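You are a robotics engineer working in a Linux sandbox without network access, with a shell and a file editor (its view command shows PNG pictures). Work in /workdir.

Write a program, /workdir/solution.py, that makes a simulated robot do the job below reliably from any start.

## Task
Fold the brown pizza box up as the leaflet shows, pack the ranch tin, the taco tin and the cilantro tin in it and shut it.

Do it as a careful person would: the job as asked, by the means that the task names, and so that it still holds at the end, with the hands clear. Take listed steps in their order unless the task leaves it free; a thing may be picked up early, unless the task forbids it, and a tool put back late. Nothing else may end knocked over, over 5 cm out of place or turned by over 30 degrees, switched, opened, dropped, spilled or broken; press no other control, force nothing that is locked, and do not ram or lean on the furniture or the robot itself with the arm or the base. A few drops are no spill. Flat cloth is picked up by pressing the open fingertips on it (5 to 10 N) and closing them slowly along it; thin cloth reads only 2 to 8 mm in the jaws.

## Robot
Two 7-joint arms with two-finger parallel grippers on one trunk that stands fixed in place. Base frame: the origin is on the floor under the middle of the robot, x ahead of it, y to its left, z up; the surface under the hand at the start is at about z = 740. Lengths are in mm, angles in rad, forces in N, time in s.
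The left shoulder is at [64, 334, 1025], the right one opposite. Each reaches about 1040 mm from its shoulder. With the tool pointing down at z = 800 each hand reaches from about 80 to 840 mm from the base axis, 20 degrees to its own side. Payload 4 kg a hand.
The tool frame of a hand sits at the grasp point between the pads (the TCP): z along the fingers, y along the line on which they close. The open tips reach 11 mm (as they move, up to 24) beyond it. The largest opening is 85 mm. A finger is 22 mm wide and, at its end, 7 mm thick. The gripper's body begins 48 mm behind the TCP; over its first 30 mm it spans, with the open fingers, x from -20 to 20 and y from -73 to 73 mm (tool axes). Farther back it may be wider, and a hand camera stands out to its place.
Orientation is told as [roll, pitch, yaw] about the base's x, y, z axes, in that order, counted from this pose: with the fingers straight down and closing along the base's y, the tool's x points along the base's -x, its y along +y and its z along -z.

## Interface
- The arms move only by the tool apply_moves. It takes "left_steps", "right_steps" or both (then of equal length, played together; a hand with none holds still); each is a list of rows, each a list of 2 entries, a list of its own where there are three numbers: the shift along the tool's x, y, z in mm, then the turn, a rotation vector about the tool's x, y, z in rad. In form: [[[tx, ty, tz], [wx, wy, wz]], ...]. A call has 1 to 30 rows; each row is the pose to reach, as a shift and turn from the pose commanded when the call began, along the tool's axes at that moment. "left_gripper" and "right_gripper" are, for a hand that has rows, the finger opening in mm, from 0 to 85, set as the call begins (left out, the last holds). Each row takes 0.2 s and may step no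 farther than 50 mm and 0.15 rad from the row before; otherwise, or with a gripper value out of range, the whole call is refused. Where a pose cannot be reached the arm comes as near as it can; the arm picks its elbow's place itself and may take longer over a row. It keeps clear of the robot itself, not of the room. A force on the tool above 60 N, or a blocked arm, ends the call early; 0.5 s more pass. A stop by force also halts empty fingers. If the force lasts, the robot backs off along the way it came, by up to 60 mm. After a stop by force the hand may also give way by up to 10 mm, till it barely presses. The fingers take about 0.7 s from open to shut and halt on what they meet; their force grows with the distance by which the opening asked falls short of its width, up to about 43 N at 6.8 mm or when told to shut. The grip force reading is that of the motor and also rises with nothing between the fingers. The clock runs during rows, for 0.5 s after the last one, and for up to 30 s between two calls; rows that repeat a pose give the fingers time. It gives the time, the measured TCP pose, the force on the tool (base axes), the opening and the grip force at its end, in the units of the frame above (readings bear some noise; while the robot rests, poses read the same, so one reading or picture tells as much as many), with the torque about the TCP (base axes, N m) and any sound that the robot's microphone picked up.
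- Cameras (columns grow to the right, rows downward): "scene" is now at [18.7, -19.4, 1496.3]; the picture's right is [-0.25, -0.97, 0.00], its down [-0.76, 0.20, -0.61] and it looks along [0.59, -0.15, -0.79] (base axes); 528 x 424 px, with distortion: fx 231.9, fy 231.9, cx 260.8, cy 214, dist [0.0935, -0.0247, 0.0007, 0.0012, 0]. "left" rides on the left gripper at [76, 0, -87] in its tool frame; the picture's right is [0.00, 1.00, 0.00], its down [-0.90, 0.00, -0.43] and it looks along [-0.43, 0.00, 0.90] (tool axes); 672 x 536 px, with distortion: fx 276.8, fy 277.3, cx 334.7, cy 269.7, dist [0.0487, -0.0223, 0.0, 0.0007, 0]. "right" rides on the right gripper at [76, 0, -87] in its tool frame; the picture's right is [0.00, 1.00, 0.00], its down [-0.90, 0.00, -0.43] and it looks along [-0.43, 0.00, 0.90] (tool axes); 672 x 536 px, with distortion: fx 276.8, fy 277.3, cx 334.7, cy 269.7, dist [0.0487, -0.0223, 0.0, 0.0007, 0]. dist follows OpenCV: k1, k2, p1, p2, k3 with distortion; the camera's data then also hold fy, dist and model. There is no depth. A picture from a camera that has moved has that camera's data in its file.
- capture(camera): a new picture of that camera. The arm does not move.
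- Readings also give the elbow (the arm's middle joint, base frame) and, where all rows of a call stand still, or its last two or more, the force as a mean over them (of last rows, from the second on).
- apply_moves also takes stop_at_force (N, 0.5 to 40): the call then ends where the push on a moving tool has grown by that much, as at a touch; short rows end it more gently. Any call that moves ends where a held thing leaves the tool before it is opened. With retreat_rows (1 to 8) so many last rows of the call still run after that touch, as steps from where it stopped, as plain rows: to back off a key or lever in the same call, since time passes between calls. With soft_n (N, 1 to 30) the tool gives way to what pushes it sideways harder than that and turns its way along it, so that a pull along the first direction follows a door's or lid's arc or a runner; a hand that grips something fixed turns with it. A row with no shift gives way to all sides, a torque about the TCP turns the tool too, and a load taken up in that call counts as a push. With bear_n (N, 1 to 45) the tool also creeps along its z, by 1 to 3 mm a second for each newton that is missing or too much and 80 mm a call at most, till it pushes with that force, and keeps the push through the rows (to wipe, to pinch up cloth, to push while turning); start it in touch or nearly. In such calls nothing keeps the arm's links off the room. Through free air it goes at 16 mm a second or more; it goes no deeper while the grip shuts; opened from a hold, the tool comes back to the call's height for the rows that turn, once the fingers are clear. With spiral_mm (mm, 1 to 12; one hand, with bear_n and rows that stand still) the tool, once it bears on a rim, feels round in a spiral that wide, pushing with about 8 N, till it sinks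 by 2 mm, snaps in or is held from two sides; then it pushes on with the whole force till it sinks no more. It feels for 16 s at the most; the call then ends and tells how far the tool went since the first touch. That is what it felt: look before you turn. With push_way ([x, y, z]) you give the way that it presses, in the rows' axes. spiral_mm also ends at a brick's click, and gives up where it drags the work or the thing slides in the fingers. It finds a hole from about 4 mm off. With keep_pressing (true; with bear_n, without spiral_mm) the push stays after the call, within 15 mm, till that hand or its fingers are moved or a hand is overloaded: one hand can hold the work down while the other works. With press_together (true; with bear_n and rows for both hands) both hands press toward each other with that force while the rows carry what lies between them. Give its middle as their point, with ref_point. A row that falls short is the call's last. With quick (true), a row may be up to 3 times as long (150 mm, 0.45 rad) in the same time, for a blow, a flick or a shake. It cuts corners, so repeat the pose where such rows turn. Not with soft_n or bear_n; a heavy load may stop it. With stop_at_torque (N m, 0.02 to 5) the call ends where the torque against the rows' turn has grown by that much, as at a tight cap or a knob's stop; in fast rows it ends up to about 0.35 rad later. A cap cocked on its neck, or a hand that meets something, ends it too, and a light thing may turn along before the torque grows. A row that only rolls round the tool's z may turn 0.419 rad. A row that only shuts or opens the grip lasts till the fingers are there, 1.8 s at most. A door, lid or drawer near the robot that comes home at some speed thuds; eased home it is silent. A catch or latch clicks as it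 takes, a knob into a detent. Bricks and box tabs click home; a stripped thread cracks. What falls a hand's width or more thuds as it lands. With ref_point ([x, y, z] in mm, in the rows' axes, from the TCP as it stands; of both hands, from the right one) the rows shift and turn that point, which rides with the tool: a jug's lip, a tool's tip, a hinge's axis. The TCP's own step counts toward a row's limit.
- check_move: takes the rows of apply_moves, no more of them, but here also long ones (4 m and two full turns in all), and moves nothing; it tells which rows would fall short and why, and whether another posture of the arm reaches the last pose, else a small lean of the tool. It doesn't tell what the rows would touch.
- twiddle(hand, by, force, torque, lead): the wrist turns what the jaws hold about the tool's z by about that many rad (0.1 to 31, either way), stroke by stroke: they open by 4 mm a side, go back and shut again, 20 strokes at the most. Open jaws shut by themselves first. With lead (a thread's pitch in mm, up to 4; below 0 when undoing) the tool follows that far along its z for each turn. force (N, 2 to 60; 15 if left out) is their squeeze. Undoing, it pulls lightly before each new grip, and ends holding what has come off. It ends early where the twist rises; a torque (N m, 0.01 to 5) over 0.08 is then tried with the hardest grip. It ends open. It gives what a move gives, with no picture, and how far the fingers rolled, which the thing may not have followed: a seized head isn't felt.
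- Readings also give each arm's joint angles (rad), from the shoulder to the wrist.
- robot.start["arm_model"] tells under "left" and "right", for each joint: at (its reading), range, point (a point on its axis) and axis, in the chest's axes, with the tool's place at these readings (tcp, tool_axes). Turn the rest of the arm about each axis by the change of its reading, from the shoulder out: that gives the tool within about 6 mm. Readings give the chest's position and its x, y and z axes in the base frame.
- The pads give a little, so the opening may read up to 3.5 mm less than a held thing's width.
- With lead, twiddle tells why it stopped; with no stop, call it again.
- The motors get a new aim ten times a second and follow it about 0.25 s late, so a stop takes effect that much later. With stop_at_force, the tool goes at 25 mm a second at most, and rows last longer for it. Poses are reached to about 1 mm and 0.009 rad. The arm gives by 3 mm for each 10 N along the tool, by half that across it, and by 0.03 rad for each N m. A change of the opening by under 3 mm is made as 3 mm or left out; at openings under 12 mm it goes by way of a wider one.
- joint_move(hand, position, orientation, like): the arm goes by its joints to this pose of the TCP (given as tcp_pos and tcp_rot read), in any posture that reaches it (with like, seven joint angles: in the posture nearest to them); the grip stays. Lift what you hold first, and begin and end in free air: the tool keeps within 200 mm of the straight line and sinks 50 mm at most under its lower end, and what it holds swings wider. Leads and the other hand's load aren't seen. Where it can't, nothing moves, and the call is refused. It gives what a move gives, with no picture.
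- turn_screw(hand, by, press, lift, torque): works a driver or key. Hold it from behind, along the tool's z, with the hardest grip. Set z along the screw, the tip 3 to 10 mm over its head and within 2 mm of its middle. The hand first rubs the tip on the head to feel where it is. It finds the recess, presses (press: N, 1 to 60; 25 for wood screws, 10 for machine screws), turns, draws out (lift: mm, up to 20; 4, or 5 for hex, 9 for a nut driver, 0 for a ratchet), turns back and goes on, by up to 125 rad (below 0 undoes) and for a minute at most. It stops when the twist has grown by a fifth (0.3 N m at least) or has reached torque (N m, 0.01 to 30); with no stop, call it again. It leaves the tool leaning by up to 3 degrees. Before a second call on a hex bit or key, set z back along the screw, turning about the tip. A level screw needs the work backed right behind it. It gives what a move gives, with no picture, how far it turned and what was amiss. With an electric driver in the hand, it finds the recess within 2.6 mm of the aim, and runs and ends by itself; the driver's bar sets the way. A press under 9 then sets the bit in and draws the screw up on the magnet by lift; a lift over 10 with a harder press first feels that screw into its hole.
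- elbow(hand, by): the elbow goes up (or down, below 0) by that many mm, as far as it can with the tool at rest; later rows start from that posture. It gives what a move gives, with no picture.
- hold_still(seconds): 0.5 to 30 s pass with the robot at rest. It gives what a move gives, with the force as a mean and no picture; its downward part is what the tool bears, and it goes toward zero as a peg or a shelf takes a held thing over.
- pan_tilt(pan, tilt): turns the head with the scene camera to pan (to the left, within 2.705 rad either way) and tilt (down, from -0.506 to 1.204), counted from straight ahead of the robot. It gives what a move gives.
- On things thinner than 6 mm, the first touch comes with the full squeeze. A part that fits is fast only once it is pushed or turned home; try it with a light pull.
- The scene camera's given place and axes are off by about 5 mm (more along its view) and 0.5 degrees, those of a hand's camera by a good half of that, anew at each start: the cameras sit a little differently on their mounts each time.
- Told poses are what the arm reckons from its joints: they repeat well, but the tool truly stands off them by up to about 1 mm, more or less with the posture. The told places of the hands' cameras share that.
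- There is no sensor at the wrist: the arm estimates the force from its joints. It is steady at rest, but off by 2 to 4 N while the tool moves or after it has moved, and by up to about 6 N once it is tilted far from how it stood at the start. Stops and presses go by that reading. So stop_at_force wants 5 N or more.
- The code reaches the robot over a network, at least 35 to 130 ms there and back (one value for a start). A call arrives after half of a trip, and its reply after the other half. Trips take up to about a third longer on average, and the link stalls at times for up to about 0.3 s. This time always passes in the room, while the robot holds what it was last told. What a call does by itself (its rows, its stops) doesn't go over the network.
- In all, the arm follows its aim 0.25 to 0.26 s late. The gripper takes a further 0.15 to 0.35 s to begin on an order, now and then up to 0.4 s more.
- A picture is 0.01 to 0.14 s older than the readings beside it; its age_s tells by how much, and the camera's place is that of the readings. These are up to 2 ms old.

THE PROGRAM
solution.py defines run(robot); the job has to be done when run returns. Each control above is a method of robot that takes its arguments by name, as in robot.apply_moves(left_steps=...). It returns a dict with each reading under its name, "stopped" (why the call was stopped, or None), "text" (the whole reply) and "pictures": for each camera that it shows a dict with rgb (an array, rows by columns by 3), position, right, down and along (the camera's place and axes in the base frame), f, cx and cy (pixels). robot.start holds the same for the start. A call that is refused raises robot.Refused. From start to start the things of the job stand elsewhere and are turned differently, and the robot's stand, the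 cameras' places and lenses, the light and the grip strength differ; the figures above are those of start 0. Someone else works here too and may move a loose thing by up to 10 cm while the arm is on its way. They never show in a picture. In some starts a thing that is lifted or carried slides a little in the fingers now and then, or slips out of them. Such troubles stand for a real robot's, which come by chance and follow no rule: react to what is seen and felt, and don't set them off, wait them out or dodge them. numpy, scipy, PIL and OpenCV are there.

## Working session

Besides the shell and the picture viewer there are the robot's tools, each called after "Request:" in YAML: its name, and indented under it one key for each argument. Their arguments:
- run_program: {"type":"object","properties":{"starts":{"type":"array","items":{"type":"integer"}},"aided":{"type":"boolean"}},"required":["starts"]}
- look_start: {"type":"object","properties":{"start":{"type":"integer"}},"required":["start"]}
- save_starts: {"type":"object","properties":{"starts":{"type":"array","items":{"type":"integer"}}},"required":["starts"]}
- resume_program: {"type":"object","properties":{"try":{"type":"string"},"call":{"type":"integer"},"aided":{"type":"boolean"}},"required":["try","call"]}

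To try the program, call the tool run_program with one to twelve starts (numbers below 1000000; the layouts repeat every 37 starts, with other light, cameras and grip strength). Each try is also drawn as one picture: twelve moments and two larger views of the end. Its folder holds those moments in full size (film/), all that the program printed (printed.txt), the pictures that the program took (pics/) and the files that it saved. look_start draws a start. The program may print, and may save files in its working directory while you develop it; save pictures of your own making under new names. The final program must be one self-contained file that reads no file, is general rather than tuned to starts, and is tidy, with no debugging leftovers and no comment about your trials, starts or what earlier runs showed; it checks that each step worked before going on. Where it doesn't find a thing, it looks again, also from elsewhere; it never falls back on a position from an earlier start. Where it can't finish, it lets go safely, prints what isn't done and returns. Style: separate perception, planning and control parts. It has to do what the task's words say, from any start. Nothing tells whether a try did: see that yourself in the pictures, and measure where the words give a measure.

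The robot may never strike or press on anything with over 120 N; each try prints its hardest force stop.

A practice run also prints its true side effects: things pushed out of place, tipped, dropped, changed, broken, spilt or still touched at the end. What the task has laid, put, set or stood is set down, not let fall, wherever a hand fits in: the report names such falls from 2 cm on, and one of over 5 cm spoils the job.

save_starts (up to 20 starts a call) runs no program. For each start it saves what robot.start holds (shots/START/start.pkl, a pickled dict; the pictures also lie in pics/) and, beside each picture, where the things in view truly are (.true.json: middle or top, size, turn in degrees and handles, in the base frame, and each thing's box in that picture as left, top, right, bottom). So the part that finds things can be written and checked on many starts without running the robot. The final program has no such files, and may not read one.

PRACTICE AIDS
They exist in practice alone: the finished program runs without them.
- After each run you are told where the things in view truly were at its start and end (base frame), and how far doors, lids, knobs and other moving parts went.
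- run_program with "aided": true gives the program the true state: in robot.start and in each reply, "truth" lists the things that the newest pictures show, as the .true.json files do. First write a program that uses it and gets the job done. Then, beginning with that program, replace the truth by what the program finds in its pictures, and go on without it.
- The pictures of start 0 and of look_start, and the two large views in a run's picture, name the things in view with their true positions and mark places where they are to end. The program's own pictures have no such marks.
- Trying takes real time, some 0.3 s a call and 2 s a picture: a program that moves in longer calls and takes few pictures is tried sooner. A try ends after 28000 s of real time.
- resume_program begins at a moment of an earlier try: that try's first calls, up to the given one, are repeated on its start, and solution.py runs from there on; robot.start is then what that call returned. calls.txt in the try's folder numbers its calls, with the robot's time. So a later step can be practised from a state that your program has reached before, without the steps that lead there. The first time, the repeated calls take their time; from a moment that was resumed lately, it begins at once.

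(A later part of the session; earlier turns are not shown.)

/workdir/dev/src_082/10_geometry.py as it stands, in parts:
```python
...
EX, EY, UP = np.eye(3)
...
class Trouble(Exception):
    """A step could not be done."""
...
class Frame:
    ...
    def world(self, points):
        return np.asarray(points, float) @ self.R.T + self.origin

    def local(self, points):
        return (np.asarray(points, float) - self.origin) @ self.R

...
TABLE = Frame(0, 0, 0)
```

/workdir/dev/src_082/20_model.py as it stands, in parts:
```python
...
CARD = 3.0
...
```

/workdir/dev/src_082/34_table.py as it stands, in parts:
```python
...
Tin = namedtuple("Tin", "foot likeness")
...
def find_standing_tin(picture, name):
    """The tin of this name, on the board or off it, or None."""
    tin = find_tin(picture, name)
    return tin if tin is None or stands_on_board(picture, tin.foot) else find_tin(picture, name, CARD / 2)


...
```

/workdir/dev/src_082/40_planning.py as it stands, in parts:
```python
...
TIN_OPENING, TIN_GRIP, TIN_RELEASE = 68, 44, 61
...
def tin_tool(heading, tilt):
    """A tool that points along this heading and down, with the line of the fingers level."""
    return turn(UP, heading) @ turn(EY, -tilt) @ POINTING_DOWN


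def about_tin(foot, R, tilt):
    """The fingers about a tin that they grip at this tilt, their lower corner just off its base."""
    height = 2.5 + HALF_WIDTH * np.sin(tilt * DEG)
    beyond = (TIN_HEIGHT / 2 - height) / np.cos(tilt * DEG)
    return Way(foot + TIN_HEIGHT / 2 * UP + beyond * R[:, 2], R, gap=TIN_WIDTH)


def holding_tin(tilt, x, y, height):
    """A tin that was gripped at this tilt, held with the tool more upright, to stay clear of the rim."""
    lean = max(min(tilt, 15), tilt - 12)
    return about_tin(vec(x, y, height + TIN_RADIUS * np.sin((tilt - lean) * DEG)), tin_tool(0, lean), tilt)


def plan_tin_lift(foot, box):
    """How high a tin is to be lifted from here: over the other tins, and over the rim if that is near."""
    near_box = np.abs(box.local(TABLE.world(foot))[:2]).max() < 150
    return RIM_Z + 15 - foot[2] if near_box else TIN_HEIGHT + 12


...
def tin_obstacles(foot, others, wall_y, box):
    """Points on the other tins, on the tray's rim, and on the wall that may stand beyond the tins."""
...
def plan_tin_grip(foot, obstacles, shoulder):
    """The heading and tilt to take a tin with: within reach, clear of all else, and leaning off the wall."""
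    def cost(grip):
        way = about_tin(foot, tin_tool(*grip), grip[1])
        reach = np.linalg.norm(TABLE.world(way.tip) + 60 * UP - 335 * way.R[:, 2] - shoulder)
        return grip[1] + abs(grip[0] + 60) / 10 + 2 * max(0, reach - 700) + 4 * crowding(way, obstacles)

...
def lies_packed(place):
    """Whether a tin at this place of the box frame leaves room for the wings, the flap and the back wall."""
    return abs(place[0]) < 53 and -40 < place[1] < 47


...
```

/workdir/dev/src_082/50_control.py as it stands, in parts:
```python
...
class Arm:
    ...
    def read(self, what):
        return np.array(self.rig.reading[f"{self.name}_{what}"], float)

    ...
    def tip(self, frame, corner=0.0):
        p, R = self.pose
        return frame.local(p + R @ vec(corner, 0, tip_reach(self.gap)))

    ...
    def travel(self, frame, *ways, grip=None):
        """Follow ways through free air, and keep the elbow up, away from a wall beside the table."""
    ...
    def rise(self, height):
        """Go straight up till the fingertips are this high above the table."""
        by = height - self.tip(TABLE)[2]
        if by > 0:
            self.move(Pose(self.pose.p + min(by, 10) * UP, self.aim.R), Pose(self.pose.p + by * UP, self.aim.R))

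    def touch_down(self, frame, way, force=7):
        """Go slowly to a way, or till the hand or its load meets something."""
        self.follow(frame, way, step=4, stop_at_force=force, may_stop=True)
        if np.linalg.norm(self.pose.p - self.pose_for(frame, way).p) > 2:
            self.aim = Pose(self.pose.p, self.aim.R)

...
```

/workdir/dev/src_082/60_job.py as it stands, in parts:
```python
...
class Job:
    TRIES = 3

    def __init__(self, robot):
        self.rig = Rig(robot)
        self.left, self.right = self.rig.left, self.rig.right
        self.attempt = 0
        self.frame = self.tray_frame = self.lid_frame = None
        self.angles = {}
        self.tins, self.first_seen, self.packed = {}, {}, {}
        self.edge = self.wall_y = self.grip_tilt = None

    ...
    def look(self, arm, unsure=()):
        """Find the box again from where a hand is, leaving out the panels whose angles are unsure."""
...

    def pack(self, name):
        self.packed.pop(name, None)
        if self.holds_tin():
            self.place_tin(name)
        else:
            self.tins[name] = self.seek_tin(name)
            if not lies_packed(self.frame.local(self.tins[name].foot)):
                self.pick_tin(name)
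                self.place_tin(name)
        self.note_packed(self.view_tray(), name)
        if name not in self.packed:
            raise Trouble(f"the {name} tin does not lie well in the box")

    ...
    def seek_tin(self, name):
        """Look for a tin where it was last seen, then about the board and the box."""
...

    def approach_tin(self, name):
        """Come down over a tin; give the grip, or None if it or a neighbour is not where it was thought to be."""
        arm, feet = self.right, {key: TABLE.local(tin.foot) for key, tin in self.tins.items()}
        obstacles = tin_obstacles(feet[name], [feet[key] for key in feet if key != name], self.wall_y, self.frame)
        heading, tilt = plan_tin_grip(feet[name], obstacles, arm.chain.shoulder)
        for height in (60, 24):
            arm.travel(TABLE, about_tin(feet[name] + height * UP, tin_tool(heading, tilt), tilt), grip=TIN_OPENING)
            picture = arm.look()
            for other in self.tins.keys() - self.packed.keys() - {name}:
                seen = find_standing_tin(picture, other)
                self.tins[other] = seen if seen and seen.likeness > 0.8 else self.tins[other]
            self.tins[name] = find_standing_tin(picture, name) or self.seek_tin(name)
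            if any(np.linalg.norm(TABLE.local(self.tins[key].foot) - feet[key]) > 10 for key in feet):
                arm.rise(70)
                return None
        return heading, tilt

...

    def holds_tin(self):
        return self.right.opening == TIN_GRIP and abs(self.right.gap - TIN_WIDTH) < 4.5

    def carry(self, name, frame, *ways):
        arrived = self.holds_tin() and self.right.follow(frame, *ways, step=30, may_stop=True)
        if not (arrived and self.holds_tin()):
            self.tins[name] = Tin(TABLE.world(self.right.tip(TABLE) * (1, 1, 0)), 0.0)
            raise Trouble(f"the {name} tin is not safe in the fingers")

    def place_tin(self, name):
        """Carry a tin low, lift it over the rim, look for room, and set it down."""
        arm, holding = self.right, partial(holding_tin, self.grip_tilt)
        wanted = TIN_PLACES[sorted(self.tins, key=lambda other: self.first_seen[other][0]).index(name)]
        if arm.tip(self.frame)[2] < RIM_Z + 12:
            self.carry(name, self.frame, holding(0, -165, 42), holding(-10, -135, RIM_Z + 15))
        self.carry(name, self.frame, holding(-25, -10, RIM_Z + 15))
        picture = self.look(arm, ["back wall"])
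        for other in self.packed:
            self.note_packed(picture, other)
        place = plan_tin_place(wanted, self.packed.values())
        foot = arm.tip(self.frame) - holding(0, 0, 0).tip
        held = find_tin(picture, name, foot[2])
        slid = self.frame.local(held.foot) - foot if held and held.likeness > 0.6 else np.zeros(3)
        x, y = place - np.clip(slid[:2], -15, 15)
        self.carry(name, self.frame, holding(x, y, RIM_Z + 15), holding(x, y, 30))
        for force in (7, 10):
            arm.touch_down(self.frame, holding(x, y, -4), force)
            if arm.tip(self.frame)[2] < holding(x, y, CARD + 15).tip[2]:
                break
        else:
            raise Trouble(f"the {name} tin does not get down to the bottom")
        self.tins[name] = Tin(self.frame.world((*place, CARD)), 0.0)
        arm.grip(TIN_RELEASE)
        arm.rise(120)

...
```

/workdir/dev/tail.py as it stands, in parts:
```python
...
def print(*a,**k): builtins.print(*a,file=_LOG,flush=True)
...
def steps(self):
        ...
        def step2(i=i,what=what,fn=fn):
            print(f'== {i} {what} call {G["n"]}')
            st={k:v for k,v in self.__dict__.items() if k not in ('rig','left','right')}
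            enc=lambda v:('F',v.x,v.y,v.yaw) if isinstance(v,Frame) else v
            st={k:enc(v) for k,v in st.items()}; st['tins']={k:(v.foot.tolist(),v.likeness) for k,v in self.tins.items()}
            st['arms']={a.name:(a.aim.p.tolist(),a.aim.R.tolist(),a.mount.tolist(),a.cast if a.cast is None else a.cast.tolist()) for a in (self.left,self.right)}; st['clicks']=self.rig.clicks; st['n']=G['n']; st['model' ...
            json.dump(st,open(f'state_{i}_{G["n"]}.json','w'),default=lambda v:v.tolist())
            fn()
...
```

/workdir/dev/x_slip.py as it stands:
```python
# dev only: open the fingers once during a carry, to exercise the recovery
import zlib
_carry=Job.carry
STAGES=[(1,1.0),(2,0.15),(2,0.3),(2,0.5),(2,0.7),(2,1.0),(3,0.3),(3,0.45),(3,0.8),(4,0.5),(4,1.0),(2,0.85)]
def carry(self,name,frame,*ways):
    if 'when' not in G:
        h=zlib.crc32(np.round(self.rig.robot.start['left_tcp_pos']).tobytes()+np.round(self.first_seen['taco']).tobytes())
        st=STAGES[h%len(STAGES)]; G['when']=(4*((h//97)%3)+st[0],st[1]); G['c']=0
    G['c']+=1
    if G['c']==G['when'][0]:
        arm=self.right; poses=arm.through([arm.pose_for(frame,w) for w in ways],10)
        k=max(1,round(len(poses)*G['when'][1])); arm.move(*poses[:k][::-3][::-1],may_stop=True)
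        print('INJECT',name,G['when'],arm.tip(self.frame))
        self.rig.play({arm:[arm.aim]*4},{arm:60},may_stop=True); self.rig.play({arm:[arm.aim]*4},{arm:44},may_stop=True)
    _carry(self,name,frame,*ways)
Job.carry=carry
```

```bash
cd /workdir && python3 - <<'E'
def sub(f,a,b):
    s=open(f).read(); assert s.count(a)==1,(f,a,s.count(a)); open(f,'w').write(s.replace(a,b))
J='src/60_job.py'
s=open(J).read()
a=s.index("    def approach_tin(self, name):"); b=s.index("    def holds_tin(self):")
s=s[:a]+'''    def tins_stand_at(self, feet, name):
        """Look from over a tin whether it and its neighbours still stand where they were thought to."""
        picture = self.right.look()
        for other in self.tins.keys() - self.packed.keys() - {name}:
            seen = find_standing_tin(picture, other)
            self.tins[other] = seen if seen and seen.likeness > 0.8 else self.tins[other]
        self.tins[name] = find_standing_tin(picture, name) or self.seek_tin(name)
        return all(np.linalg.norm(TABLE.local(self.tins[key].foot) - feet[key]) < 10 for key in feet)

    def approach_tin(self, name):
        """Come down over a tin, and give the heading and tilt to grip it with."""
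        arm = self.right
        for _ in range(5):
            feet = {key: TABLE.local(tin.foot) for key, tin in self.tins.items()}
            others = [feet[key] for key in feet if key != name]
            obstacles = tin_obstacles(feet[name], others, self.wall_y, self.frame)
            grip = plan_tin_grip(feet[name], obstacles, arm.chain.shoulder)
            arm.travel(TABLE, over_tin(feet[name], grip, 60), grip=TIN_OPENING)
            if self.tins_stand_at(feet, name):
                arm.touch_down(TABLE, over_tin(feet[name], grip, 24), force=10)
                if self.tins_stand_at(feet, name):
                    return grip
            arm.rise(70)
        raise Trouble(f"the {name} tin is not found in the same place twice")

    def pick_tin(self, name):
        grip = self.approach_tin(name)
        arm, foot, self.grip_tilt = self.right, TABLE.local(self.tins[name].foot), grip[1]
        for height in (22, 0):
            arm.touch_down(TABLE, over_tin(foot, grip, height), force=10)
            if arm.tip(TABLE)[2] > over_tin(foot, grip, height + 10).tip[2]:
                raise Trouble(f"the fingers did not get down beside the {name} tin")
        arm.grip(TIN_GRIP, 5)
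        self.carry(name, TABLE, over_tin(foot, grip, 8), over_tin(foot, grip, plan_tin_lift(foot, self.frame)))

'''+s[b:]
open(J,'w').write(s)
sub(J,"    TRIES = 3","    TRIES = 4")
sub(J,"        self.tins, self.first_seen, self.packed = {}, {}, {}\n","        self.tins, self.first_seen, self.packed, self.slipped = {}, {}, {}, set()\n")
sub(J,'''    def pack(self, name):
        self.packed.pop(name, None)
''','''    def pack(self, name):
        """A tin that has slipped is taken up and set in its place afresh, even if it fell into the box."""
        self.packed.pop(name, None)
''')
sub(J,'''            if not lies_packed(self.frame.local(self.tins[name].foot)):
''','''            if name in self.slipped or not lies_packed(self.frame.local(self.tins[name].foot)):
                self.slipped.discard(name)
''')
sub(J,'''            self.tins[name] = Tin(TABLE.world(self.right.tip(TABLE) * (1, 1, 0)), 0.0)
''','''            self.tins[name] = Tin(TABLE.world(self.right.tip(TABLE) * (1, 1, 0)), 0.0)
            self.slipped.add(name)
''')
sub(J,'''        self.tins[name] = Tin(self.frame.world((*place, CARD)), 0.0)
''','''        self.tins[name] = Tin(self.frame.world((*place, CARD)), 0.0)
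        self.slipped.discard(name)
''')
P='src/40_planning.py'
sub(P,'''def holding_tin(tilt, x, y, height):''','''def over_tin(foot, grip, height):
    """The fingers this far above their place on a tin, for a grip given as heading and tilt."""
    return about_tin(foot + height * UP, tin_tool(*grip), grip[1])


def holding_tin(tilt, x, y, height):''')
sub(P,"        way = about_tin(foot, tin_tool(*grip), grip[1])\n","        way = over_tin(foot, grip, 0)\n")
sub('dev/tail.py',"if k not in ('rig','left','right')}","if k not in ('rig','left','right','slipped')}")
E
sed -n '/def pack/,/def check_tins/p' src/60_job.py; grep -n "INJECT" -A12 runs/082_start39/log.txt | cut -c1-140 | head -20
```

```text
    def pack(self, name):
        """A tin that has slipped is taken up and set in its place afresh, even if it fell into the box."""
        self.packed.pop(name, None)
        if self.holds_tin():
            self.place_tin(name)
        else:
            self.tins[name] = self.seek_tin(name)
            if name in self.slipped or not lies_packed(self.frame.local(self.tins[name].foot)):
                self.slipped.discard(name)
                self.pick_tin(name)
                self.place_tin(name)
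        self.note_packed(self.view_tray(), name)
        if name not in self.packed:
            raise Trouble(f"the {name} tin does not lie well in the box")

    def check_tins(self):
353:INJECT taco (8, 0.5) [-7.8 25.7 71.6]
354-251 503.0 carry<place_tin R[-8.1 25.5 73.5] F[0 -1 -3] g61/0N ta[-10 25 13]
355-252 504.8 carry<place_tin R[-7.5 25.5 70.3] F[0 -1 -3] g44/0N
356-Trouble with packing the taco tin: the taco tin is not safe in the fingers.
357-253 506.2 rise<let_go R[-8.1 23.7 128.6] F[-2 1 -4] g44/0N
358-254 507.2 rise<let_go R[-10.1 24.1 127.2] F[-1 1 -2] g44/0N
359-== 12 packing the taco tin call 254
360-255 508.2 rise<seek_tin R[-9.9 24.4 129.6] F[-2 2 -3] g44/0N
361-256 510.0 grip<seek_tin R[-10.8 24.4 134.4] F[-2 2 -3] g68
362-257 514.3 swing<seek_tin joint_move R[-8.2 87.1 167.2] F[-1 0 -2] g68 q[0.9 0.7 0.3 1.2 -0. 1.3 1.1]
363-258 0.0 look<seek_tin capture
364-    tin taco h8.0 [483.  -40.9 748. ] like 0.95 ([483.0, -43.0, 753.0], 0)
365-    tin taco h1.5 [483.4 -45.  741.5] like 0.97 ([483.0, -43.0, 753.0], 0)
```

```bash
cd /workdir && python3 - <<'E'
def sub(f,a,b):
    s=open(f).read(); assert s.count(a)==1,(f,a,s.count(a)); open(f,'w').write(s.replace(a,b))
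sub('src/60_job.py','''        self.tins[name] = Tin(self.frame.world((*place, CARD)), 0.0)
        self.slipped.discard(name)
''','''        self.tins[name] = Tin(self.frame.world((*place, CARD)), 0.0)
''')
E
X=dev/x_slip.py ./build dev; rm -rf dev/src_083; cp -r src dev/src_083
```

```text
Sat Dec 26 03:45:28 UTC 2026
```

Request:
run_program:
  starts: [39,68,66,62]
  aided: true

```text
start 39: the program ran to its end; ended at 631 s after 322 calls; force stops 0; side effects: none; picture: runs/083_start39/film.png
truly, at the start (base frame, mm): brown pizza box middle [632.0, 14.0, 741.0], turned 2.0 degrees; ranch tin middle [707.0, -299.0, 758.0], turned 78.0 degrees; brown pizza box inside top [632.0, 16.0, 743.0], turned 2.0 degrees; taco tin middle [616.0, -304.0, 758.0], turned 85.0 degrees; cilantro tin middle [528.0, -278.0, 758.0], turned 92.0 degrees; brown pizza box left back ear middle [511.0, 120.0, 741.0], turned to 0.0 degrees (shut 90.0, open 0.0); brown pizza box back wall middle [627.0, 125.0, 741.0], turned to -0.0 degrees (shut 90.0, open 0.0); brown pizza box left side middle [516.0, 9.0, 741.0], turned to 0.0 degrees (shut 90.0, open 0.0); brown pizza box left lid wing middle [517.0, 230.0, 741.0], turned to 0.0 degrees (shut 90.0, open 0.0); brown pizza box lid middle [623.0, 231.0, 741.0], turned to 0.0 degrees (shut 90.0, open 0.0); seasoning board middle [617.0, -296.0, 744.0], turned 83.0 degrees; brown pizza box right back ear middle [743.0, 130.0, 741.0], turned to 0.0 degrees (shut 90.0, open 0.0); brown pizza box left front ear middle [521.0, -103.0, 741.0], turned to -0.0 degrees (shut 90.0, open 0.0); brown pizza box right lid wing middle [728.0, 239.0, 741.0], turned to 0.0 degrees (shut 90.0, open 0.0); brown pizza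 box lid flap middle [618.0, 332.0, 741.0], turned to 0.0 degrees (shut 90.0, open 0.0); brown pizza box front wall middle [637.0, -97.0, 741.0], turned to -0.0 degrees (shut 90.0, open 0.0)
truly, at the end (base frame, mm): brown pizza box middle [500.0, -64.0, 741.0], turned -1.0 degrees; brown pizza box wall top middle [499.0, -148.0, 791.0], turned to 89.2 degrees (shut 90.0, open 0.0); brown pizza box front wall middle [499.0, -151.0, 766.0], turned to 89.4 degrees (shut 90.0, open 0.0); brown pizza box inner wall middle [499.0, -144.0, 766.0], turned to 90.0 degrees (shut 90.0, open 0.0); brown pizza box lid flap middle [499.0, -140.0, 764.0], turned to 85.8 degrees (shut 90.0, open 0.0); brown pizza box lid middle [500.0, -58.0, 787.0], turned to 94.1 degrees (shut 90.0, open 0.0); brown pizza box left lid wing middle [415.0, -59.0, 768.0], turned to 97.2 degrees (shut 90.0, open 0.0); brown pizza box right lid wing middle [585.0, -62.0, 768.0], turned to 95.8 degrees (shut 90.0, open 0.0); brown pizza box left side middle [408.0, -63.0, 766.0], turned to 89.8 degrees (shut 90.0, open 0.0); brown pizza box right side middle [591.0, -66.0, 766.0], turned to 91.0 degrees (shut 90.0, open 0.0); brown pizza box back wall middle [501.0, 23.0, 766.0], turned to 88.2 degrees (shut 90.0, open 0.0); brown pizza box left back ear middle [437.0, 17.0, 766.0], turned to 95.2 degrees (shut 90.0, open 0.0); brown pizza box right back ear middle [565.0, 15.0, 765.0], turned to 96.3 degrees (shut 90.0, open 0.0); seasoning board middle [617.0, -296.0, 744.0], turned 83.0 degrees
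truly, parts that move: brown pizza box left back ear turns from 90 (shut) to 0 (open) degrees: 0 at the start, -58.7 to 171.6 on the way, 95.2 at the end; brown pizza box back wall turns from 90 (shut) to 0 (open) degrees: -0 at the start, -0.2 to 90.7 on the way, 88.2 at the end; brown pizza box left side turns from 90 (shut) to 0 (open) degrees: 0 at the start, -0.2 to 154.6 on the way, 89.8 at the end; brown pizza box left lid wing turns from 90 (shut) to 0 (open) degrees: 0 at the start, 0 to 167.5 on the way, 97.2 at the end; brown pizza box lid turns from 90 (shut) to 0 (open) degrees: 0 at the start, -1.3 to 94.1 on the way, 94.1 at the end; brown pizza box right back ear turns from 90 (shut) to 0 (open) degrees: 0 at the start, -65.1 to 172 on the way, 96.3 at the end; brown pizza box left front ear turns from 90 (shut) to 0 (open) degrees: -0 at the start, -58.7 to 170.6 on the way, 89.6 at the end; brown pizza box right lid wing turns from 90 (shut) to 0 (open) degrees: 0 at the start, 0 to 165.2 on the way, 95.8 at the end

start 68: the program ran to its end; ended at 611 s after 315 calls; force stops 0; side effects: tin cilantro was dropped, not set down; cilantro tin was let fall 6 cm into its place; picture: runs/083_start68/film.png
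truly, at the start (base frame, mm): brown pizza box middle [510.0, 8.0, 741.0], turned 2.0 degrees; ranch tin middle [725.0, -355.0, 758.0], turned 77.0 degrees; brown pizza box inside top [509.0, 10.0, 743.0], turned 2.0 degrees; taco tin middle [634.0, -359.0, 758.0], turned 84.0 degrees; cilantro tin middle [547.0, -331.0, 758.0], turned 91.0 degrees; seasoning board middle [635.0, -351.0, 744.0], turned 82.0 degrees; brown pizza box back wall middle [506.0, 119.0, 741.0], turned to -0.0 degrees (shut 90.0, open 0.0); brown pizza box left side middle [393.0, 4.0, 741.0], turned to 0.0 degrees (shut 90.0, open 0.0); brown pizza box left back ear middle [390.0, 114.0, 741.0], turned to 0.0 degrees (shut 90.0, open 0.0); brown pizza box lid middle [502.0, 225.0, 741.0], turned to 0.0 degrees (shut 90.0, open 0.0); brown pizza box front wall middle [513.0, -103.0, 741.0], turned to -0.0 degrees (shut 90.0, open 0.0); brown pizza box left lid wing middle [396.0, 225.0, 741.0], turned to 0.0 degrees (shut 90.0, open 0.0); brown pizza box right side middle [626.0, 12.0, 741.0], turned to 0.0 degrees (shut 90.0, open 0.0); brown pizza box right back ear middle [621.0, 123.0, 741.0], turned to 0.0 degrees (shut 90.0, open 0.0); brown pizza box left front ear middle [398.0, -109.0, 741.0], turned to -0.0 degrees (shut 90.0, open 0.0); brown pizza box wall top middle [514.0, -131.0, 741.0], turned to -0.0 degrees (shut 90.0, open 0.0)
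truly, at the end (base frame, mm): brown pizza box middle [497.0, -79.0, 741.0], turned -1.0 degrees; brown pizza box wall top middle [496.0, -163.0, 791.0], turned to 89.4 degrees (shut 90.0, open 0.0); brown pizza box front wall middle [496.0, -166.0, 766.0], turned to 89.4 degrees (shut 90.0, open 0.0); brown pizza box inner wall middle [496.0, -159.0, 766.0], turned to 89.8 degrees (shut 90.0, open 0.0); brown pizza box lid flap middle [496.0, -154.0, 765.0], turned to 86.2 degrees (shut 90.0, open 0.0); brown pizza box lid middle [497.0, -73.0, 788.0], turned to 93.7 degrees (shut 90.0, open 0.0); brown pizza box left lid wing middle [412.0, -73.0, 769.0], turned to 94.7 degrees (shut 90.0, open 0.0); brown pizza box right lid wing middle [582.0, -77.0, 769.0], turned to 95.9 degrees (shut 90.0, open 0.0); brown pizza box left side middle [406.0, -77.0, 766.0], turned to 89.7 degrees (shut 90.0, open 0.0); brown pizza box right side middle [588.0, -81.0, 766.0], turned to 91.3 degrees (shut 90.0, open 0.0); brown pizza box back wall middle [499.0, 8.0, 766.0], turned to 88.3 degrees (shut 90.0, open 0.0); brown pizza box left back ear middle [435.0, 3.0, 766.0], turned to 95.5 degrees (shut 90.0, open 0.0); brown pizza box right back ear middle [562.0, 0.0, 765.0], turned to 96.2 degrees (shut 90.0, open 0.0); seasoning board middle [635.0, -351.0, 744.0], turned 82.0 degrees; pizza box leaflet middle [838.0, 40.0, 873.0], turned -103.0 degrees
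truly, parts that move: brown pizza box back wall turns from 90 (shut) to 0 (open) degrees: -0 at the start, -0.1 to 90.7 on the way, 88.3 at the end; brown pizza box left side turns from 90 (shut) to 0 (open) degrees: 0 at the start, 0 to 154.6 on the way, 89.7 at the end; brown pizza box left back ear turns from 90 (shut) to 0 (open) degrees: 0 at the start, -58.7 to 172 on the way, 95.5 at the end; brown pizza box lid turns from 90 (shut) to 0 (open) degrees: 0 at the start, -1.3 to 93.7 on the way, 93.7 at the end; brown pizza box front wall turns from 90 (shut) to 0 (open) degrees: -0 at the start, -0 to 90.7 on the way, 89.4 at the end; brown pizza box left lid wing turns from 90 (shut) to 0 (open) degrees: 0 at the start, 0 to 163.5 on the way, 94.7 at the end; brown pizza box right side turns from 90 (shut) to 0 (open) degrees: 0 at the start, 0 to 158.1 on the way, 91.3 at the end; brown pizza box right back ear turns from 90 (shut) to 0 (open) degrees: 0 at the start, -68.8 to 172 on the way, 96.2 at the end

start 66: the program ran to its end; ended at 644 s after 335 calls; force stops 0; side effects: none; picture: runs/083_start66/film.png
truly, at the start (base frame, mm): brown pizza box middle [653.0, -34.0, 741.0], turned -8.0 degrees; ranch tin middle [540.0, -366.0, 758.0], turned -88.0 degrees; brown pizza box inside top [654.0, -33.0, 743.0], turned -8.0 degrees; taco tin middle [628.0, -339.0, 758.0], turned -81.0 degrees; cilantro tin middle [719.0, -344.0, 758.0], turned -74.0 degrees; brown pizza box left side middle [538.0, -19.0, 741.0], turned to 0.0 degrees (shut 90.0, open 0.0); brown pizza box left back ear middle [553.0, 91.0, 741.0], turned to 0.0 degrees (shut 90.0, open 0.0); brown pizza box left front ear middle [523.0, -130.0,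 741.0], turned to -0.0 degrees (shut 90.0, open 0.0); brown pizza box back wall middle [668.0, 76.0, 741.0], turned to -0.0 degrees (shut 90.0, open 0.0); brown pizza box front wall middle [638.0, -144.0, 741.0], turned to -0.0 degrees (shut 90.0, open 0.0); brown pizza box left lid wing middle [578.0, 199.0, 741.0], turned to 0.0 degrees (shut 90.0, open 0.0); brown pizza box wall top middle [635.0, -172.0, 741.0], turned to -0.0 degrees (shut 90.0, open 0.0); brown pizza box lid middle [683.0, 181.0, 741.0], turned to 0.0 degrees (shut 90.0, open 0.0); brown pizza box inner wall middle [631.0, -199.0, 741.0], turned to 0.0 degrees (shut 90.0, open 0.0); seasoning board middle [629.0, -347.0, 744.0], turned -83.0 degrees; brown pizza box right side middle [769.0, -50.0, 741.0], turned to 0.0 degrees (shut 90.0, open 0.0)
truly, at the end (base frame, mm): brown pizza box middle [484.0, -31.0, 741.0], turned -1.0 degrees; brown pizza box wall top middle [482.0, -114.0, 791.0], turned to 89.7 degrees (shut 90.0, open 0.0); brown pizza box front wall middle [482.0, -118.0, 766.0], turned to 89.4 degrees (shut 90.0, open 0.0); brown pizza box inner wall middle [482.0, -111.0, 766.0], turned to 89.5 degrees (shut 90.0, open 0.0); brown pizza box lid flap middle [482.0, -106.0, 764.0], turned to 85.1 degrees (shut 90.0, open 0.0); brown pizza box lid middle [484.0, -24.0, 787.0], turned to 94.6 degrees (shut 90.0, open 0.0); brown pizza box right lid wing middle [569.0, -28.0, 768.0], turned to 95.9 degrees (shut 90.0, open 0.0); brown pizza box left lid wing middle [398.0, -25.0, 768.0], turned to 95.0 degrees (shut 90.0, open 0.0); brown pizza box right side middle [574.0, -32.0, 766.0], turned to 91.3 degrees (shut 90.0, open 0.0); brown pizza box back wall middle [485.0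, 57.0, 766.0], turned to 87.7 degrees (shut 90.0, open 0.0); brown pizza box left side middle [392.0, -29.0, 766.0], turned to 90.2 degrees (shut 90.0, open 0.0); brown pizza box right back ear middle [548.0, 51.0, 765.0], turned to 91.4 degrees (shut 90.0, open 0.0); brown pizza box left back ear middle [421.0, 53.0, 766.0], turned to 90.3 degrees (shut 90.0, open 0.0); seasoning board middle [629.0, -347.0, 744.0], turned -83.0 degrees
truly, parts that move: brown pizza box left side turns from 90 (shut) to 0 (open) degrees: 0 at the start, -0.7 to 156.1 on the way, 90.2 at the end; brown pizza box left back ear turns from 90 (shut) to 0 (open) degrees: 0 at the start, -62.6 to 171.8 on the way, 90.3 at the end; brown pizza box left front ear turns from 90 (shut) to 0 (open) degrees: -0 at the start, -62.6 to 169.9 on the way, 89.6 at the end; brown pizza box back wall turns from 90 (shut) to 0 (open) degrees: -0 at the start, -1.9 to 90.7 on the way, 87.7 at the end; brown pizza box front wall turns from 90 (shut) to 0 (open) degrees: -0 at the start, -0 to 90.7 on the way, 89.4 at the end; brown pizza box left lid wing turns from 90 (shut) to 0 (open) degrees: 0 at the start, 0 to 163.9 on the way, 95 at the end; brown pizza box wall top turns from 90 (shut) to 0 (open) degrees: -0 at the start, -0 to 97.7 on the way, 89.7 at the end; brown pizza box lid turns from 90 (shut) to 0 (open) degrees: 0 at the start, -1.2 to 94.6 on the way, 94.6 at the end

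start 62: the program ran to its end; ended at 610 s after 325 calls; force stops 0; side effects: none; picture: runs/083_start62/film.png
truly, at the start (base frame, mm): brown pizza box middle [502.0, -14.0, 741.0], turned 19.0 degrees; ranch tin middle [724.0, -273.0, 758.0], turned 98.0 degrees; brown pizza box inside top [502.0, -13.0, 743.0], turned 19.0 degrees; taco tin middle [639.0, -308.0, 758.0], turned 105.0 degrees; cilantro tin middle [548.0, -313.0, 758.0], turned 112.0 degrees; brown pizza box left back ear middle [357.0, 54.0, 741.0], turned to 0.0 degrees (shut 90.0, open 0.0); brown pizza box left side middle [392.0, -51.0, 741.0], turned to 0.0 degrees (shut 90.0, open 0.0); brown pizza box back wall middle [467.0, 91.0, 741.0], turned to -0.0 degrees (shut 90.0, open 0.0); brown pizza box left lid wing middle [332.0, 161.0, 741.0], turned to 0.0 degrees (shut 90.0, open 0.0); brown pizza box lid middle [433.0, 192.0, 741.0], turned to -0.0 degrees (shut 90.0, open 0.0); brown pizza box left front ear middle [428.0, -158.0, 741.0], turned to -0.0 degrees (shut 90.0, open 0.0); brown pizza box front wall middle [538.0, -120.0, 741.0], turned to -0.0 degrees (shut 90.0, open 0.0); brown pizza box right back ear middle [577.0, 128.0, 741.0], turned to 0.0 degrees (shut 90.0, open 0.0); seasoning board middle [638.0, -300.0, 744.0], turned 103.0 degrees; brown pizza box right side middle [613.0, 23.0, 741.0], turned to 0.0 degrees (shut 90.0, open 0.0); brown pizza box wall top middle [547.0, -146.0, 741.0], turned to -0.0 degrees (shut 90.0, open 0.0)
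truly, at the end (base frame, mm): brown pizza box middle [498.0, -66.0, 741.0], turned 0.0 degrees; brown pizza box wall top middle [497.0, -150.0, 791.0], turned to 89.4 degrees (shut 90.0, open 0.0); brown pizza box front wall middle [497.0, -153.0, 766.0], turned to 89.4 degrees (shut 90.0, open 0.0); brown pizza box inner wall middle [497.0, -146.0, 766.0], turned to 89.8 degrees (shut 90.0, open 0.0); brown pizza box lid flap middle [497.0, -141.0, 764.0], turned to 85.2 degrees (shut 90.0, open 0.0); brown pizza box lid middle [498.0, -59.0, 787.0], turned to 94.6 degrees (shut 90.0, open 0.0); brown pizza box left lid wing middle [412.0, -61.0, 768.0], turned to 95.0 degrees (shut 90.0, open 0.0); brown pizza box right lid wing middle [583.0, -62.0, 768.0], turned to 96.6 degrees (shut 90.0, open 0.0); brown pizza box left side middle [406.0, -65.0, 766.0], turned to 90.0 degrees (shut 90.0, open 0.0); brown pizza box right side middle [589.0, -67.0, 766.0], turned to 91.3 degrees (shut 90.0, open 0.0); brown pizza box back wall middle [498.0, 22.0, 766.0], turned to 87.7 degrees (shut 90.0, open 0.0); brown pizza box left back ear middle [434.0, 17.0, 766.0], turned to 91.4 degrees (shut 90.0, open 0.0); brown pizza box right back ear middle [562.0, 16.0, 765.0], turned to 92.1 degrees (shut 90.0, open 0.0); seasoning board middle [638.0, -300.0, 744.0], turned 103.0 degrees; pizza box leaflet middle [876.0, 42.0, 873.0], turned -96.0 degrees
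truly, parts that move: brown pizza box left back ear turns from 90 (shut) to 0 (open) degrees: 0 at the start, -61.1 to 172 on the way, 91.4 at the end; brown pizza box left side turns from 90 (shut) to 0 (open) degrees: 0 at the start, 0 to 155.5 on the way, 90 at the end; brown pizza box back wall turns from 90 (shut) to 0 (open) degrees: -0 at the start, -0.2 to 90.7 on the way, 87.7 at the end; brown pizza box left lid wing turns from 90 (shut) to 0 (open) degrees: 0 at the start, 0 to 164 on the way, 95 at the end; brown pizza box lid turns from 90 (shut) to 0 (open) degrees: -0 at the start, -1.2 to 94.6 on the way, 94.6 at the end; brown pizza box left front ear turns from 90 (shut) to 0 (open) degrees: -0 at the start, -61.1 to 172 on the way, 89.6 at the end; brown pizza box front wall turns from 90 (shut) to 0 (open) degrees: -0 at the start, -0 to 90.7 on the way, 89.4 at the end; brown pizza box right back ear turns from 90 (shut) to 0 (open) degrees: 0 at the start, -69.6 to 172 on the way, 92.1 at the end
```

```bash
cd /workdir && for s in 68 66 62; do echo "## $s"; sed -n '/INJECT/,/== 1[45]/p' runs/083_start$s/log.txt | grep -v "capture\|  fit\|tin .* like\|None\|let_go\|seek_tin" | cut -c1-150 | head -$([ $s = 62 ] && echo 4 || echo 22); done
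```

```text
## 68
INJECT cilantro (11, 0.8) [-19.9 -39.1  71.1]
264 534.4 carry<place_tin R[-20.6 -38.9 72.9] F[2 -1 -2] g60/0N ci[-23 -39 13]
265 536.2 carry<place_tin R[-20.1 -38.9 69.9] F[2 -1 -2] g44/0N
Trouble with packing the cilantro tin: the cilantro tin is not safe in the fingers.
== 13 packing the cilantro tin call 267
    grip (-120, 14) crowding 3.3
271 547.1 travel<approach_tin R[-22.9 -41.3 70.5] F[1 -1 -3] g68 eo57
272 548.3 travel<approach_tin elbow R[-22.5 -41.1 70.9] F[1 -2 -2] g68 eo31 q[0.7 0.8 0.2 1.5 -0. 1.1 0.6]
274 550.8 touch_down<approach_tin R[-22.4 -41.4 34.2] F[3 -1 -1] g68
276 551.9 touch_down<pick_tin R[-20.6 -36.5 39.5] F[2 -1 -1] g68
277 553.7 touch_down<pick_tin R[-21.5 -36.3 16.7] F[1 -1 -2] g68
278 555.8 grip<pick_tin R[-22.1 -37.1 13. ] F[1 -2 -2] g52/32N
279 557.0 carry<carry R[-21.5 -37.2 72.2] F[1 -1 -1] g52/32N ci[-23 -39 72]
280 562.0 carry<carry R[-23.3 -10.1 72.7] F[3 -1 -2] g52/31N eo-48 ci[-21 -10 71]tilt1
282 563.4 carry<carry R[-40.4 -23.1 35.5] F[1 0 0] g52/31N ci[-38 -23 34]tilt1
283 565.6 touch_down<place_tin R[-40. -23.1 14.5] F[2 0 0] g52/31N ci[-37 -23 13] STOP stopped in row 8 (right hand): the force on the tool changed by
284 567.4 grip<place_tin R[-40.5 -23.1 16.5] F[2 0 -1] g61
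285 568.9 rise<place_tin R[-40.4 -23. 120.4] F[2 -2 -1] g61 eo-54
286 575.5 travel<view_tray R[-11.7 -19.4 126.2] F[2 -1 -2] g0 eo37
287 578.6 travel<view_tray R[0.1 -19. 132.8] F[3 -2 -1] g0 eo85
288 579.7 travel<view_tray elbow R[1.2 -19.2 133.1] F[2 -1 -1] g0 eo66 q[0.6 0.5 0.5 1.7 -0.6 0.9 -1.5]
== 14 checking the tins call 289
## 66
INJECT taco (8, 1.0) [-0.8 38.2 34.1]
246 493.1 carry<place_tin R[-1.1 38.1 35.9] F[0 0 -1] g61/0N ta[-3 38 13]
247 494.9 carry<place_tin R[-0.6 38.1 32.9] F[0 0 -1] g45/0N
Trouble with packing the taco tin: the taco tin is not safe in the fingers.
== 12 packing the taco tin call 249
    grip (-90, 10) crowding 0.0
254 506.0 travel<approach_tin R[-1.9 37.2 69.7] F[-1 0 0] g69 eo39
256 508.6 touch_down<approach_tin R[-1.8 37.2 33.3] F[0 1 0] g69 eo39
258 509.6 touch_down<pick_tin R[-1.7 37.2 31.4] F[0 1 1] g69 eo40
259 511.4 touch_down<pick_tin R[-1.9 36.8 9.4] F[0 -1 -1] g69 eo39
260 513.6 grip<pick_tin R[-1.7 36.1 5.6] F[0 -1 -1] g52/23N eo40
261 514.8 carry<carry R[-2.3 35.7 70.9] F[1 0 -2] g52/24N eo40 ta[-3 38 78]
262 518.6 carry<carry R[-23.2 -10.3 71. ] F[1 1 0] g52/23N ta[-27 -10 78]
264 520.4 carry<carry R[-1.5 38.1 33.9] F[-1 1 -1] g52/23N ta[-5 38 41]
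265 523.0 touch_down<place_tin R[-1. 38.5 5.8] F[0 0 1] g52/23N ta[-4 39 13] STOP stopped in row 9 (right hand): the force on the tool changed by as m
266 524.6 grip<place_tin R[-1.3 38.5 7.9] F[0 0 0] g62
267 526.0 rise<place_tin R[-1. 38.2 120.9] F[0 -1 1] g62 eo-36
268 532.6 travel<view_tray R[-0.3 -3.1 127. ] F[1 1 0] g0 eo74
269 535.7 travel<view_tray R[-0.2 -19.1 133.2] F[2 1 0] g0 eo118
270 537.5 travel<view_tray elbow R[-0.5 -18.8 132.7] F[1 2 1] g0 eo33 q[0.5 0.5 0.3 1.7 -0.5 0.9 -1.6]
== 13 packing the cilantro tin call 271
    grip (-60, 10) crowding 0.0
## 62
INJECT taco (7, 0.45) [-15.5 -77.4  71.1]
245 479.2 carry<place_tin R[-16.1 -77. 72.8] F[2 -2 0] g60/0N ta[-16 -32 13]tilt180
246 481.2 carry<place_tin R[-15.5 -77. 69.9] F[2 -2 0] g44/0N
Trouble with packing the taco tin: the taco tin is not safe in the fingers.
```

```bash
cd /workdir && grep -h "^==\|box(\|Trouble\|END" runs/083_start66/log.txt | sed -n '/== 6/,$p' | cut -c1-170; echo; sed -n '/== 15/,$p' runs/083_start66/log.txt | cut -c1-150
```

```text
== 6 rolling the front wall call 104
125 244.9 release<roll_front L[1.4 28.4 91.7] F[-1 -1 2] g0 box(494.3,-27.7,-1.3)
127 248.0 roll_front R[1.3 -131.3 9.3] F[1 0 0] g9 eo44 box(490.7,-75.1,0.2)
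== 7 locking the front wall call 128
== 8 raising the back wall call 132
143 275.6 swing_lid_up<raise_back L[2.4 321. 24.8] F[-1 6 4] g0 eo58 box(490.1,-80.5,-0.2) tilt10
145 283.6 swing_lid_up<raise_back L[1.2 43.9 202.4] F[-2 1 3] g0 eo37 bw=91 lid=17 flap=2 box(489.3,-76.5,0.0) tilt1
== 9 folding the wings and the flap call 153
== 10 raising the lid call 191
196 395.1 pinch_front<raise_lid R[-0.4 -82.8 8.8] F[0 0 2] g9 box(488.7,-75.5,-0.6)
199 400.8 swing_lid_up<raise_lid R[-1. -86. 9.3] F[0 1 5] g9 eo-44 box(488.7,-78.5,-1.3) tilt10
202 409.1 swing_lid_up<raise_lid L[-1.1 57.7 164.8] F[0 1 2] g0 eo69 bw=91 lid=16 box(487.1,-77.1,-1.0)
== 11 packing the ranch tin call 207
== 12 packing the taco tin call 230
Trouble with packing the taco tin: the taco tin is not safe in the fingers.
== 12 packing the taco tin call 249
== 13 packing the cilantro tin call 271
== 14 checking the tins call 293
== 15 shutting the lid call 295
Trouble with shutting the lid: the lid is caught.
== 15 shutting the lid call 309
311 612.3 travel<view_tray R[-0.6 -19.2 133.2] F[0 1 2] g0 eo36 Fbe=95 bw=79 flap=82 ra[-53 28 13] ta[-9 85 13] ci[36 28 13] box(484.3,-30.7,-0.6)
END Ns=90 Fs=91 Nfe=90 Ffe=90 Nbe=90 Fbe=91 fw=89 top=90 in=90 bw=88 lid=95 Nw=95 Fw=96 flap=85

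== 15 shutting the lid call 295
296 589.5 shut R[0.8 -84.2 52.5] F[4 1 20] g0
297 592.1 shut L[-0.6 258.4 77.1] F[0 0 2] g0 eo85
298 597.3 shut L[-0.8 22.6 85. ] F[-3 4 10] g0 eo73 bw=91 lid=62
299 598.3 lower_lid<shut L[-0.9 23.7 86.5] F[-2 4 9] g0 eo74 R[0.5 -85. 51.7] F[4 -3 17] g0 lid=60 flap=72
300 599.3 lower_lid<shut L[-0.8 24.6 88.4] F[-2 5 7] g0 eo73 R[0.5 -84.4 51.6] F[3 -4 16] g0 lid=58 flap=83
301 600.3 lower_lid<shut L[-0.9 25.1 89. ] F[-2 4 5] g0 eo73 R[0.2 -84.4 52.1] F[2 -5 17] g0 eo49 flap=93
302 601.4 lower_lid<shut L[-0.9 25.5 89.5] F[-1 2 3] g0 eo73 R[0.4 -84.3 52.1] F[2 -5 19] g0 eo67 top=89 in=90 flap=101
303 602.1 lower_lid<shut L[-0.6 22.5 85.3] F[-1 3 7] g0 eo73 R[0.3 -84.3 52.1] F[2 -5 19] g0 eo65 lid=62
304 603.0 lower_lid<shut L[-0.8 21. 82. ] F[-2 5 8] g0 eo73 R[0.3 -84.3 52.1] F[3 -5 17] g0 eo65 lid=65
305 603.8 lower_lid<shut L[-0.7 20.7 80.7] F[-3 7 14] g0 eo73 R[0.3 -84.3 52.1] F[3 -6 17] g0 eo65 flap=103
306 604.6 lower_lid<shut L[-0.5 19.4 77.9] F[-4 9 17] g0 eo73 R[0.6 -85. 52.1] F[3 -7 17] g0 eo63 lid=69
Trouble with shutting the lid: the lid is caught.
307 605.8 rise<let_go R[1.9 -84.4 127.9] F[1 -1 -3] g0 eo61 lid=75 flap=94
308 607.0 rise<let_go L[0.8 17.1 132.1] F[0 0 1] g0 eo65 bw=86 lid=60 flap=64
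309 608.0 rise<let_go R[3.1 -85.7 129.3] F[1 -1 -3] g0 eo62
== 15 shutting the lid call 309
310 611.1 travel<shut L[-1. 360.5 199.2] F[0 0 -1] g0 bw=84
311 612.3 travel<view_tray R[-0.6 -19.2 133.2] F[0 1 2] g0 eo36 Fbe=95 bw=79 flap=82 ra[-53 28 13] ta[-9 85 13] ci[36 28 13] box(484.3,-30.7,-0.6)
312 0.0 look<look capture
    fit (484.8,-69.9,-0.7) err(0.5,-39.2,-0.1) q0.53 s34
    fit (487.1,-32.4,-1.4) err(2.8,-1.7,-0.8) q0.69 s49
    fit (486.2,-32.4,-1.7) err(1.9,-1.7,-1.1) q0.68 s49
    fit (486.7,-32.9,-1.2) err(2.4,-2.2,-0.6) q0.70 s50
313 615.7 shut R[0.3 -82.3 52.9] F[6 0 19] g0 Nbe=90 bw=44 lid=35 flap=64
314 618.1 shut L[-0.4 256.9 78.4] F[1 0 3] g0 eo68
315 623.3 shut L[-0.2 21.1 85.9] F[-3 1 8] g0 eo68 bw=87 lid=68
316 624.3 lower_lid<shut L[-0.1 22.1 87. ] F[-3 2 8] g0 eo67 R[-0.4 -84. 51.8] F[2 -4 18] g0 flap=70
317 625.3 lower_lid<shut L[-0. 23. 88.3] F[-2 2 6] g0 eo67 R[-0.5 -83.3 51.8] F[1 -5 17] g0 eo41 flap=79
318 626.3 lower_lid<shut L[-0.3 22.9 88.8] F[-1 -1 2] g0 eo67 R[-0.5 -83. 51.8] F[1 -5 18] g0 eo61 bw=84 flap=86
319 627.3 lower_lid<shut L[-0.4 24. 89.9] F[-1 -1 3] g0 eo67 R[-0.4 -82.7 52.1] F[2 -4 16] g0 eo78 Fbe=92 flap=94
320 628.2 lower_lid<shut L[0.4 21.8 86.7] F[-2 1 7] g0 eo67 R[-0.5 -82.7 52.1] F[1 -4 16] g0 eo78 lid=69
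321 629.0 lower_lid<shut L[0.7 19.3 82. ] F[-1 1 7] g0 eo68 R[-0.5 -82.7 52.1] F[1 -3 16] g0 eo78 bw=86 lid=72 flap=97
322 629.8 lower_lid<shut L[0.6 17.7 78.6] F[-2 0 8] g0 eo69 R[-0.5 -82.7 52.1] F[1 -4 16] g0 eo79 lid=75 flap=99
323 630.7 lower_lid<shut L[0.8 15.7 74. ] F[0 0 7] g0 eo70 R[-0.4 -82.6 52.1] F[0 -4 17] g0 eo77 lid=78
324 631.5 lower_lid<shut L[0.8 14.9 71.3] F[-1 0 7] g0 eo70 R[-0.7 -82.8 52. ] F[0 -3 15] g0 eo67 lid=81
325 632.3 lower_lid<shut L[0.6 14.3 67.6] F[-1 1 8] g0 eo70 R[-0.4 -82.8 51.7] F[2 -3 17] g0 eo54 lid=84 flap=98
326 633.1 lower_lid<shut L[0.8 13.3 65.6] F[-1 1 8] g0 eo71 R[-0.3 -83.6 51.5] F[4 -2 16] g0 eo35 bw=88 flap=96
327 634.9 shut R[-0. -117.7 123.8] F[1 1 0] g0 lid=86 flap=92
328 635.7 lower_lid<shut L[-0. 12.1 60.3] F[0 -1 5] g0 eo73 lid=90 flap=90
329 636.5 lower_lid<shut L[-0. 11.7 57.5] F[-1 -1 6] g0 eo73 lid=92 flap=88
330 637.3 lower_lid<shut L[0.4 10.7 54.4] F[-1 0 4] g0 eo78 lid=94 flap=85
331 638.9 rise<shut L[-0.3 11.2 150. ] F[-1 0 1] g0 eo54
332 641.0 travel<shut L[0. 239.9 202.9] F[-1 0 2] g0
333 642.2 travel<shut R[-0.1 -39.1 113. ] F[1 0 0] g0 eo36
334 0.0 look<look capture
    fit (484.7,-30.7,-2.2) err(0.6,-0.6,-1.2) q0.63 s46
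    tin ranch h3.0 None ([437.0, -47.0, 753.0], 0)
    tin taco h3.0 [431.2  77.6 743. ] like 0.57 ([482.0, 8.0, 753.0], 0)
    tin cilantro h3.0 None ([525.0, -51.0, 753.0], 0)
    far side=90 true 91.3
    near side=91 true 90.2
335 643.8 travel<shut R[3.6 -122. 203. ] F[0 -1 1] g0
The box is folded, packed and shut.
END Ns=90 Fs=91 Nfe=90 Ffe=90 Nbe=90 Fbe=91 fw=89 top=90 in=90 bw=88 lid=95 Nw=95 Fw=96 flap=85
```

```bash
cd /workdir && for d in runs/07[69]_start* runs/08[123]_start*; do echo -n "${d##*/} "; grep "lower_lid" $d/log.txt | head -14 | python3 -c "
import sys,re
o=[]
for l in sys.stdin:
    m=re.search(r'L\[[^]]*\] F\[([^]]*)\]',l); f=m[1].split(); o.append(f[2])
print(' '.join(o))"; done
```

```text
076_start0 7 7 4 1 5 5 10 12 6 6 7 3 2 2
076_start12 9 8 4 2 6 7 12 14 7 8 9 4 4 5
076_start16 9 6 4 2 5 6 12 15 6 8 8 4 4 5
076_start3 3 3 1 0 2 4 7 11 2 3 5 2 0 1
076_start5 8 6 3 1 5 5 10 12 4 6 6 2 2 4
076_start8 11 9 5 3 5 6 11 15 5 8 9 2 2 4
079_start17 8 6 3 0 4 6 12 13 4 7 6 2 2 3
079_start19 9 8 5 3 4 6 12 14 7 7 8 4 -2 3
079_start21 7 6 4 2 5 7 10 13 5 8 9 4 4 6
079_start26 8 6 4 1 5 6 12 12 6 7 7 4 3 4
079_start30 8 5 2 0 4 7 11 11 4 6 5 1 1 2
079_start33 4 3 1 -1 4 4 5 9 3 6 4 -1 -1 1
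081_start38 5 7 4 2 5 8 12 14 6 6 7 2 2 4
081_start41 4 3 0 -2 2 2 5 8 2 3 4 0 1 0
081_start43 5 5 1 -1 2 4 10 11 4 3 6 0 0 1
081_start44 8 7 4 2 5 5 9 12 6 8 10 5 5 5
081_start46 7 7 4 1 4 5 10 13 4 6 7 2 3 3
081_start47 6 3 1 0 3 4 6 8 3 5 4 0 2 3
081_start48 6 5 3 2 6 8 12 14 7 6 8 5 3 4
081_start51 8 5 4 1 5 7 10 14 5 5 6 4 2 2
081_start52 9 7 5 2 6 8 13 14 7 7 9 2 3 2
081_start55 6 4 2 0 4 4 9 13 4 5 5 2 3 3
082_start39 7 7 4 2 4 4 9 12 4 8 8 2 4 6
082_start50 
082_start57 9 9 4 2 4 4 9 11 5 5 7 2 4 6
082_start59 7 5 3 1 4 4 9 12 4 5 6 0 1 4
082_start60 7 6 2 -1 3 3 6 7 2 3 4 0 -2 1
082_start62 
082_start64 6 6 4 3 5 7 8 12 5 7 9 6 4 5
082_start65 6 5 2 1 5 6 9 13 4 5 7 3 1 2
082_start66 9 9 6 3 6 8 12 15 7 7 8 4 4 4
082_start68 6 6 2 0 3 5 9 10 4 5 5 2 1 3
082_start71 8 6 4 2 5 6 11 13 6 6 7 3 3 3
082_start72 5 4 2 0 3 3 7 10 4 6 6 4 3 4
083_start39 8 7 5 3 7 5 8 8 5 5 6 5 2 2
083_start62 4 3 0 -1 1 2 6 9 2 3 3 -2 0 2
083_start66 9 7 5 3 7 8 14 17 8 6 2 3 7 7
083_start68 7 6 3 1 3 2 5 8 3 5 6 2 1 3
```

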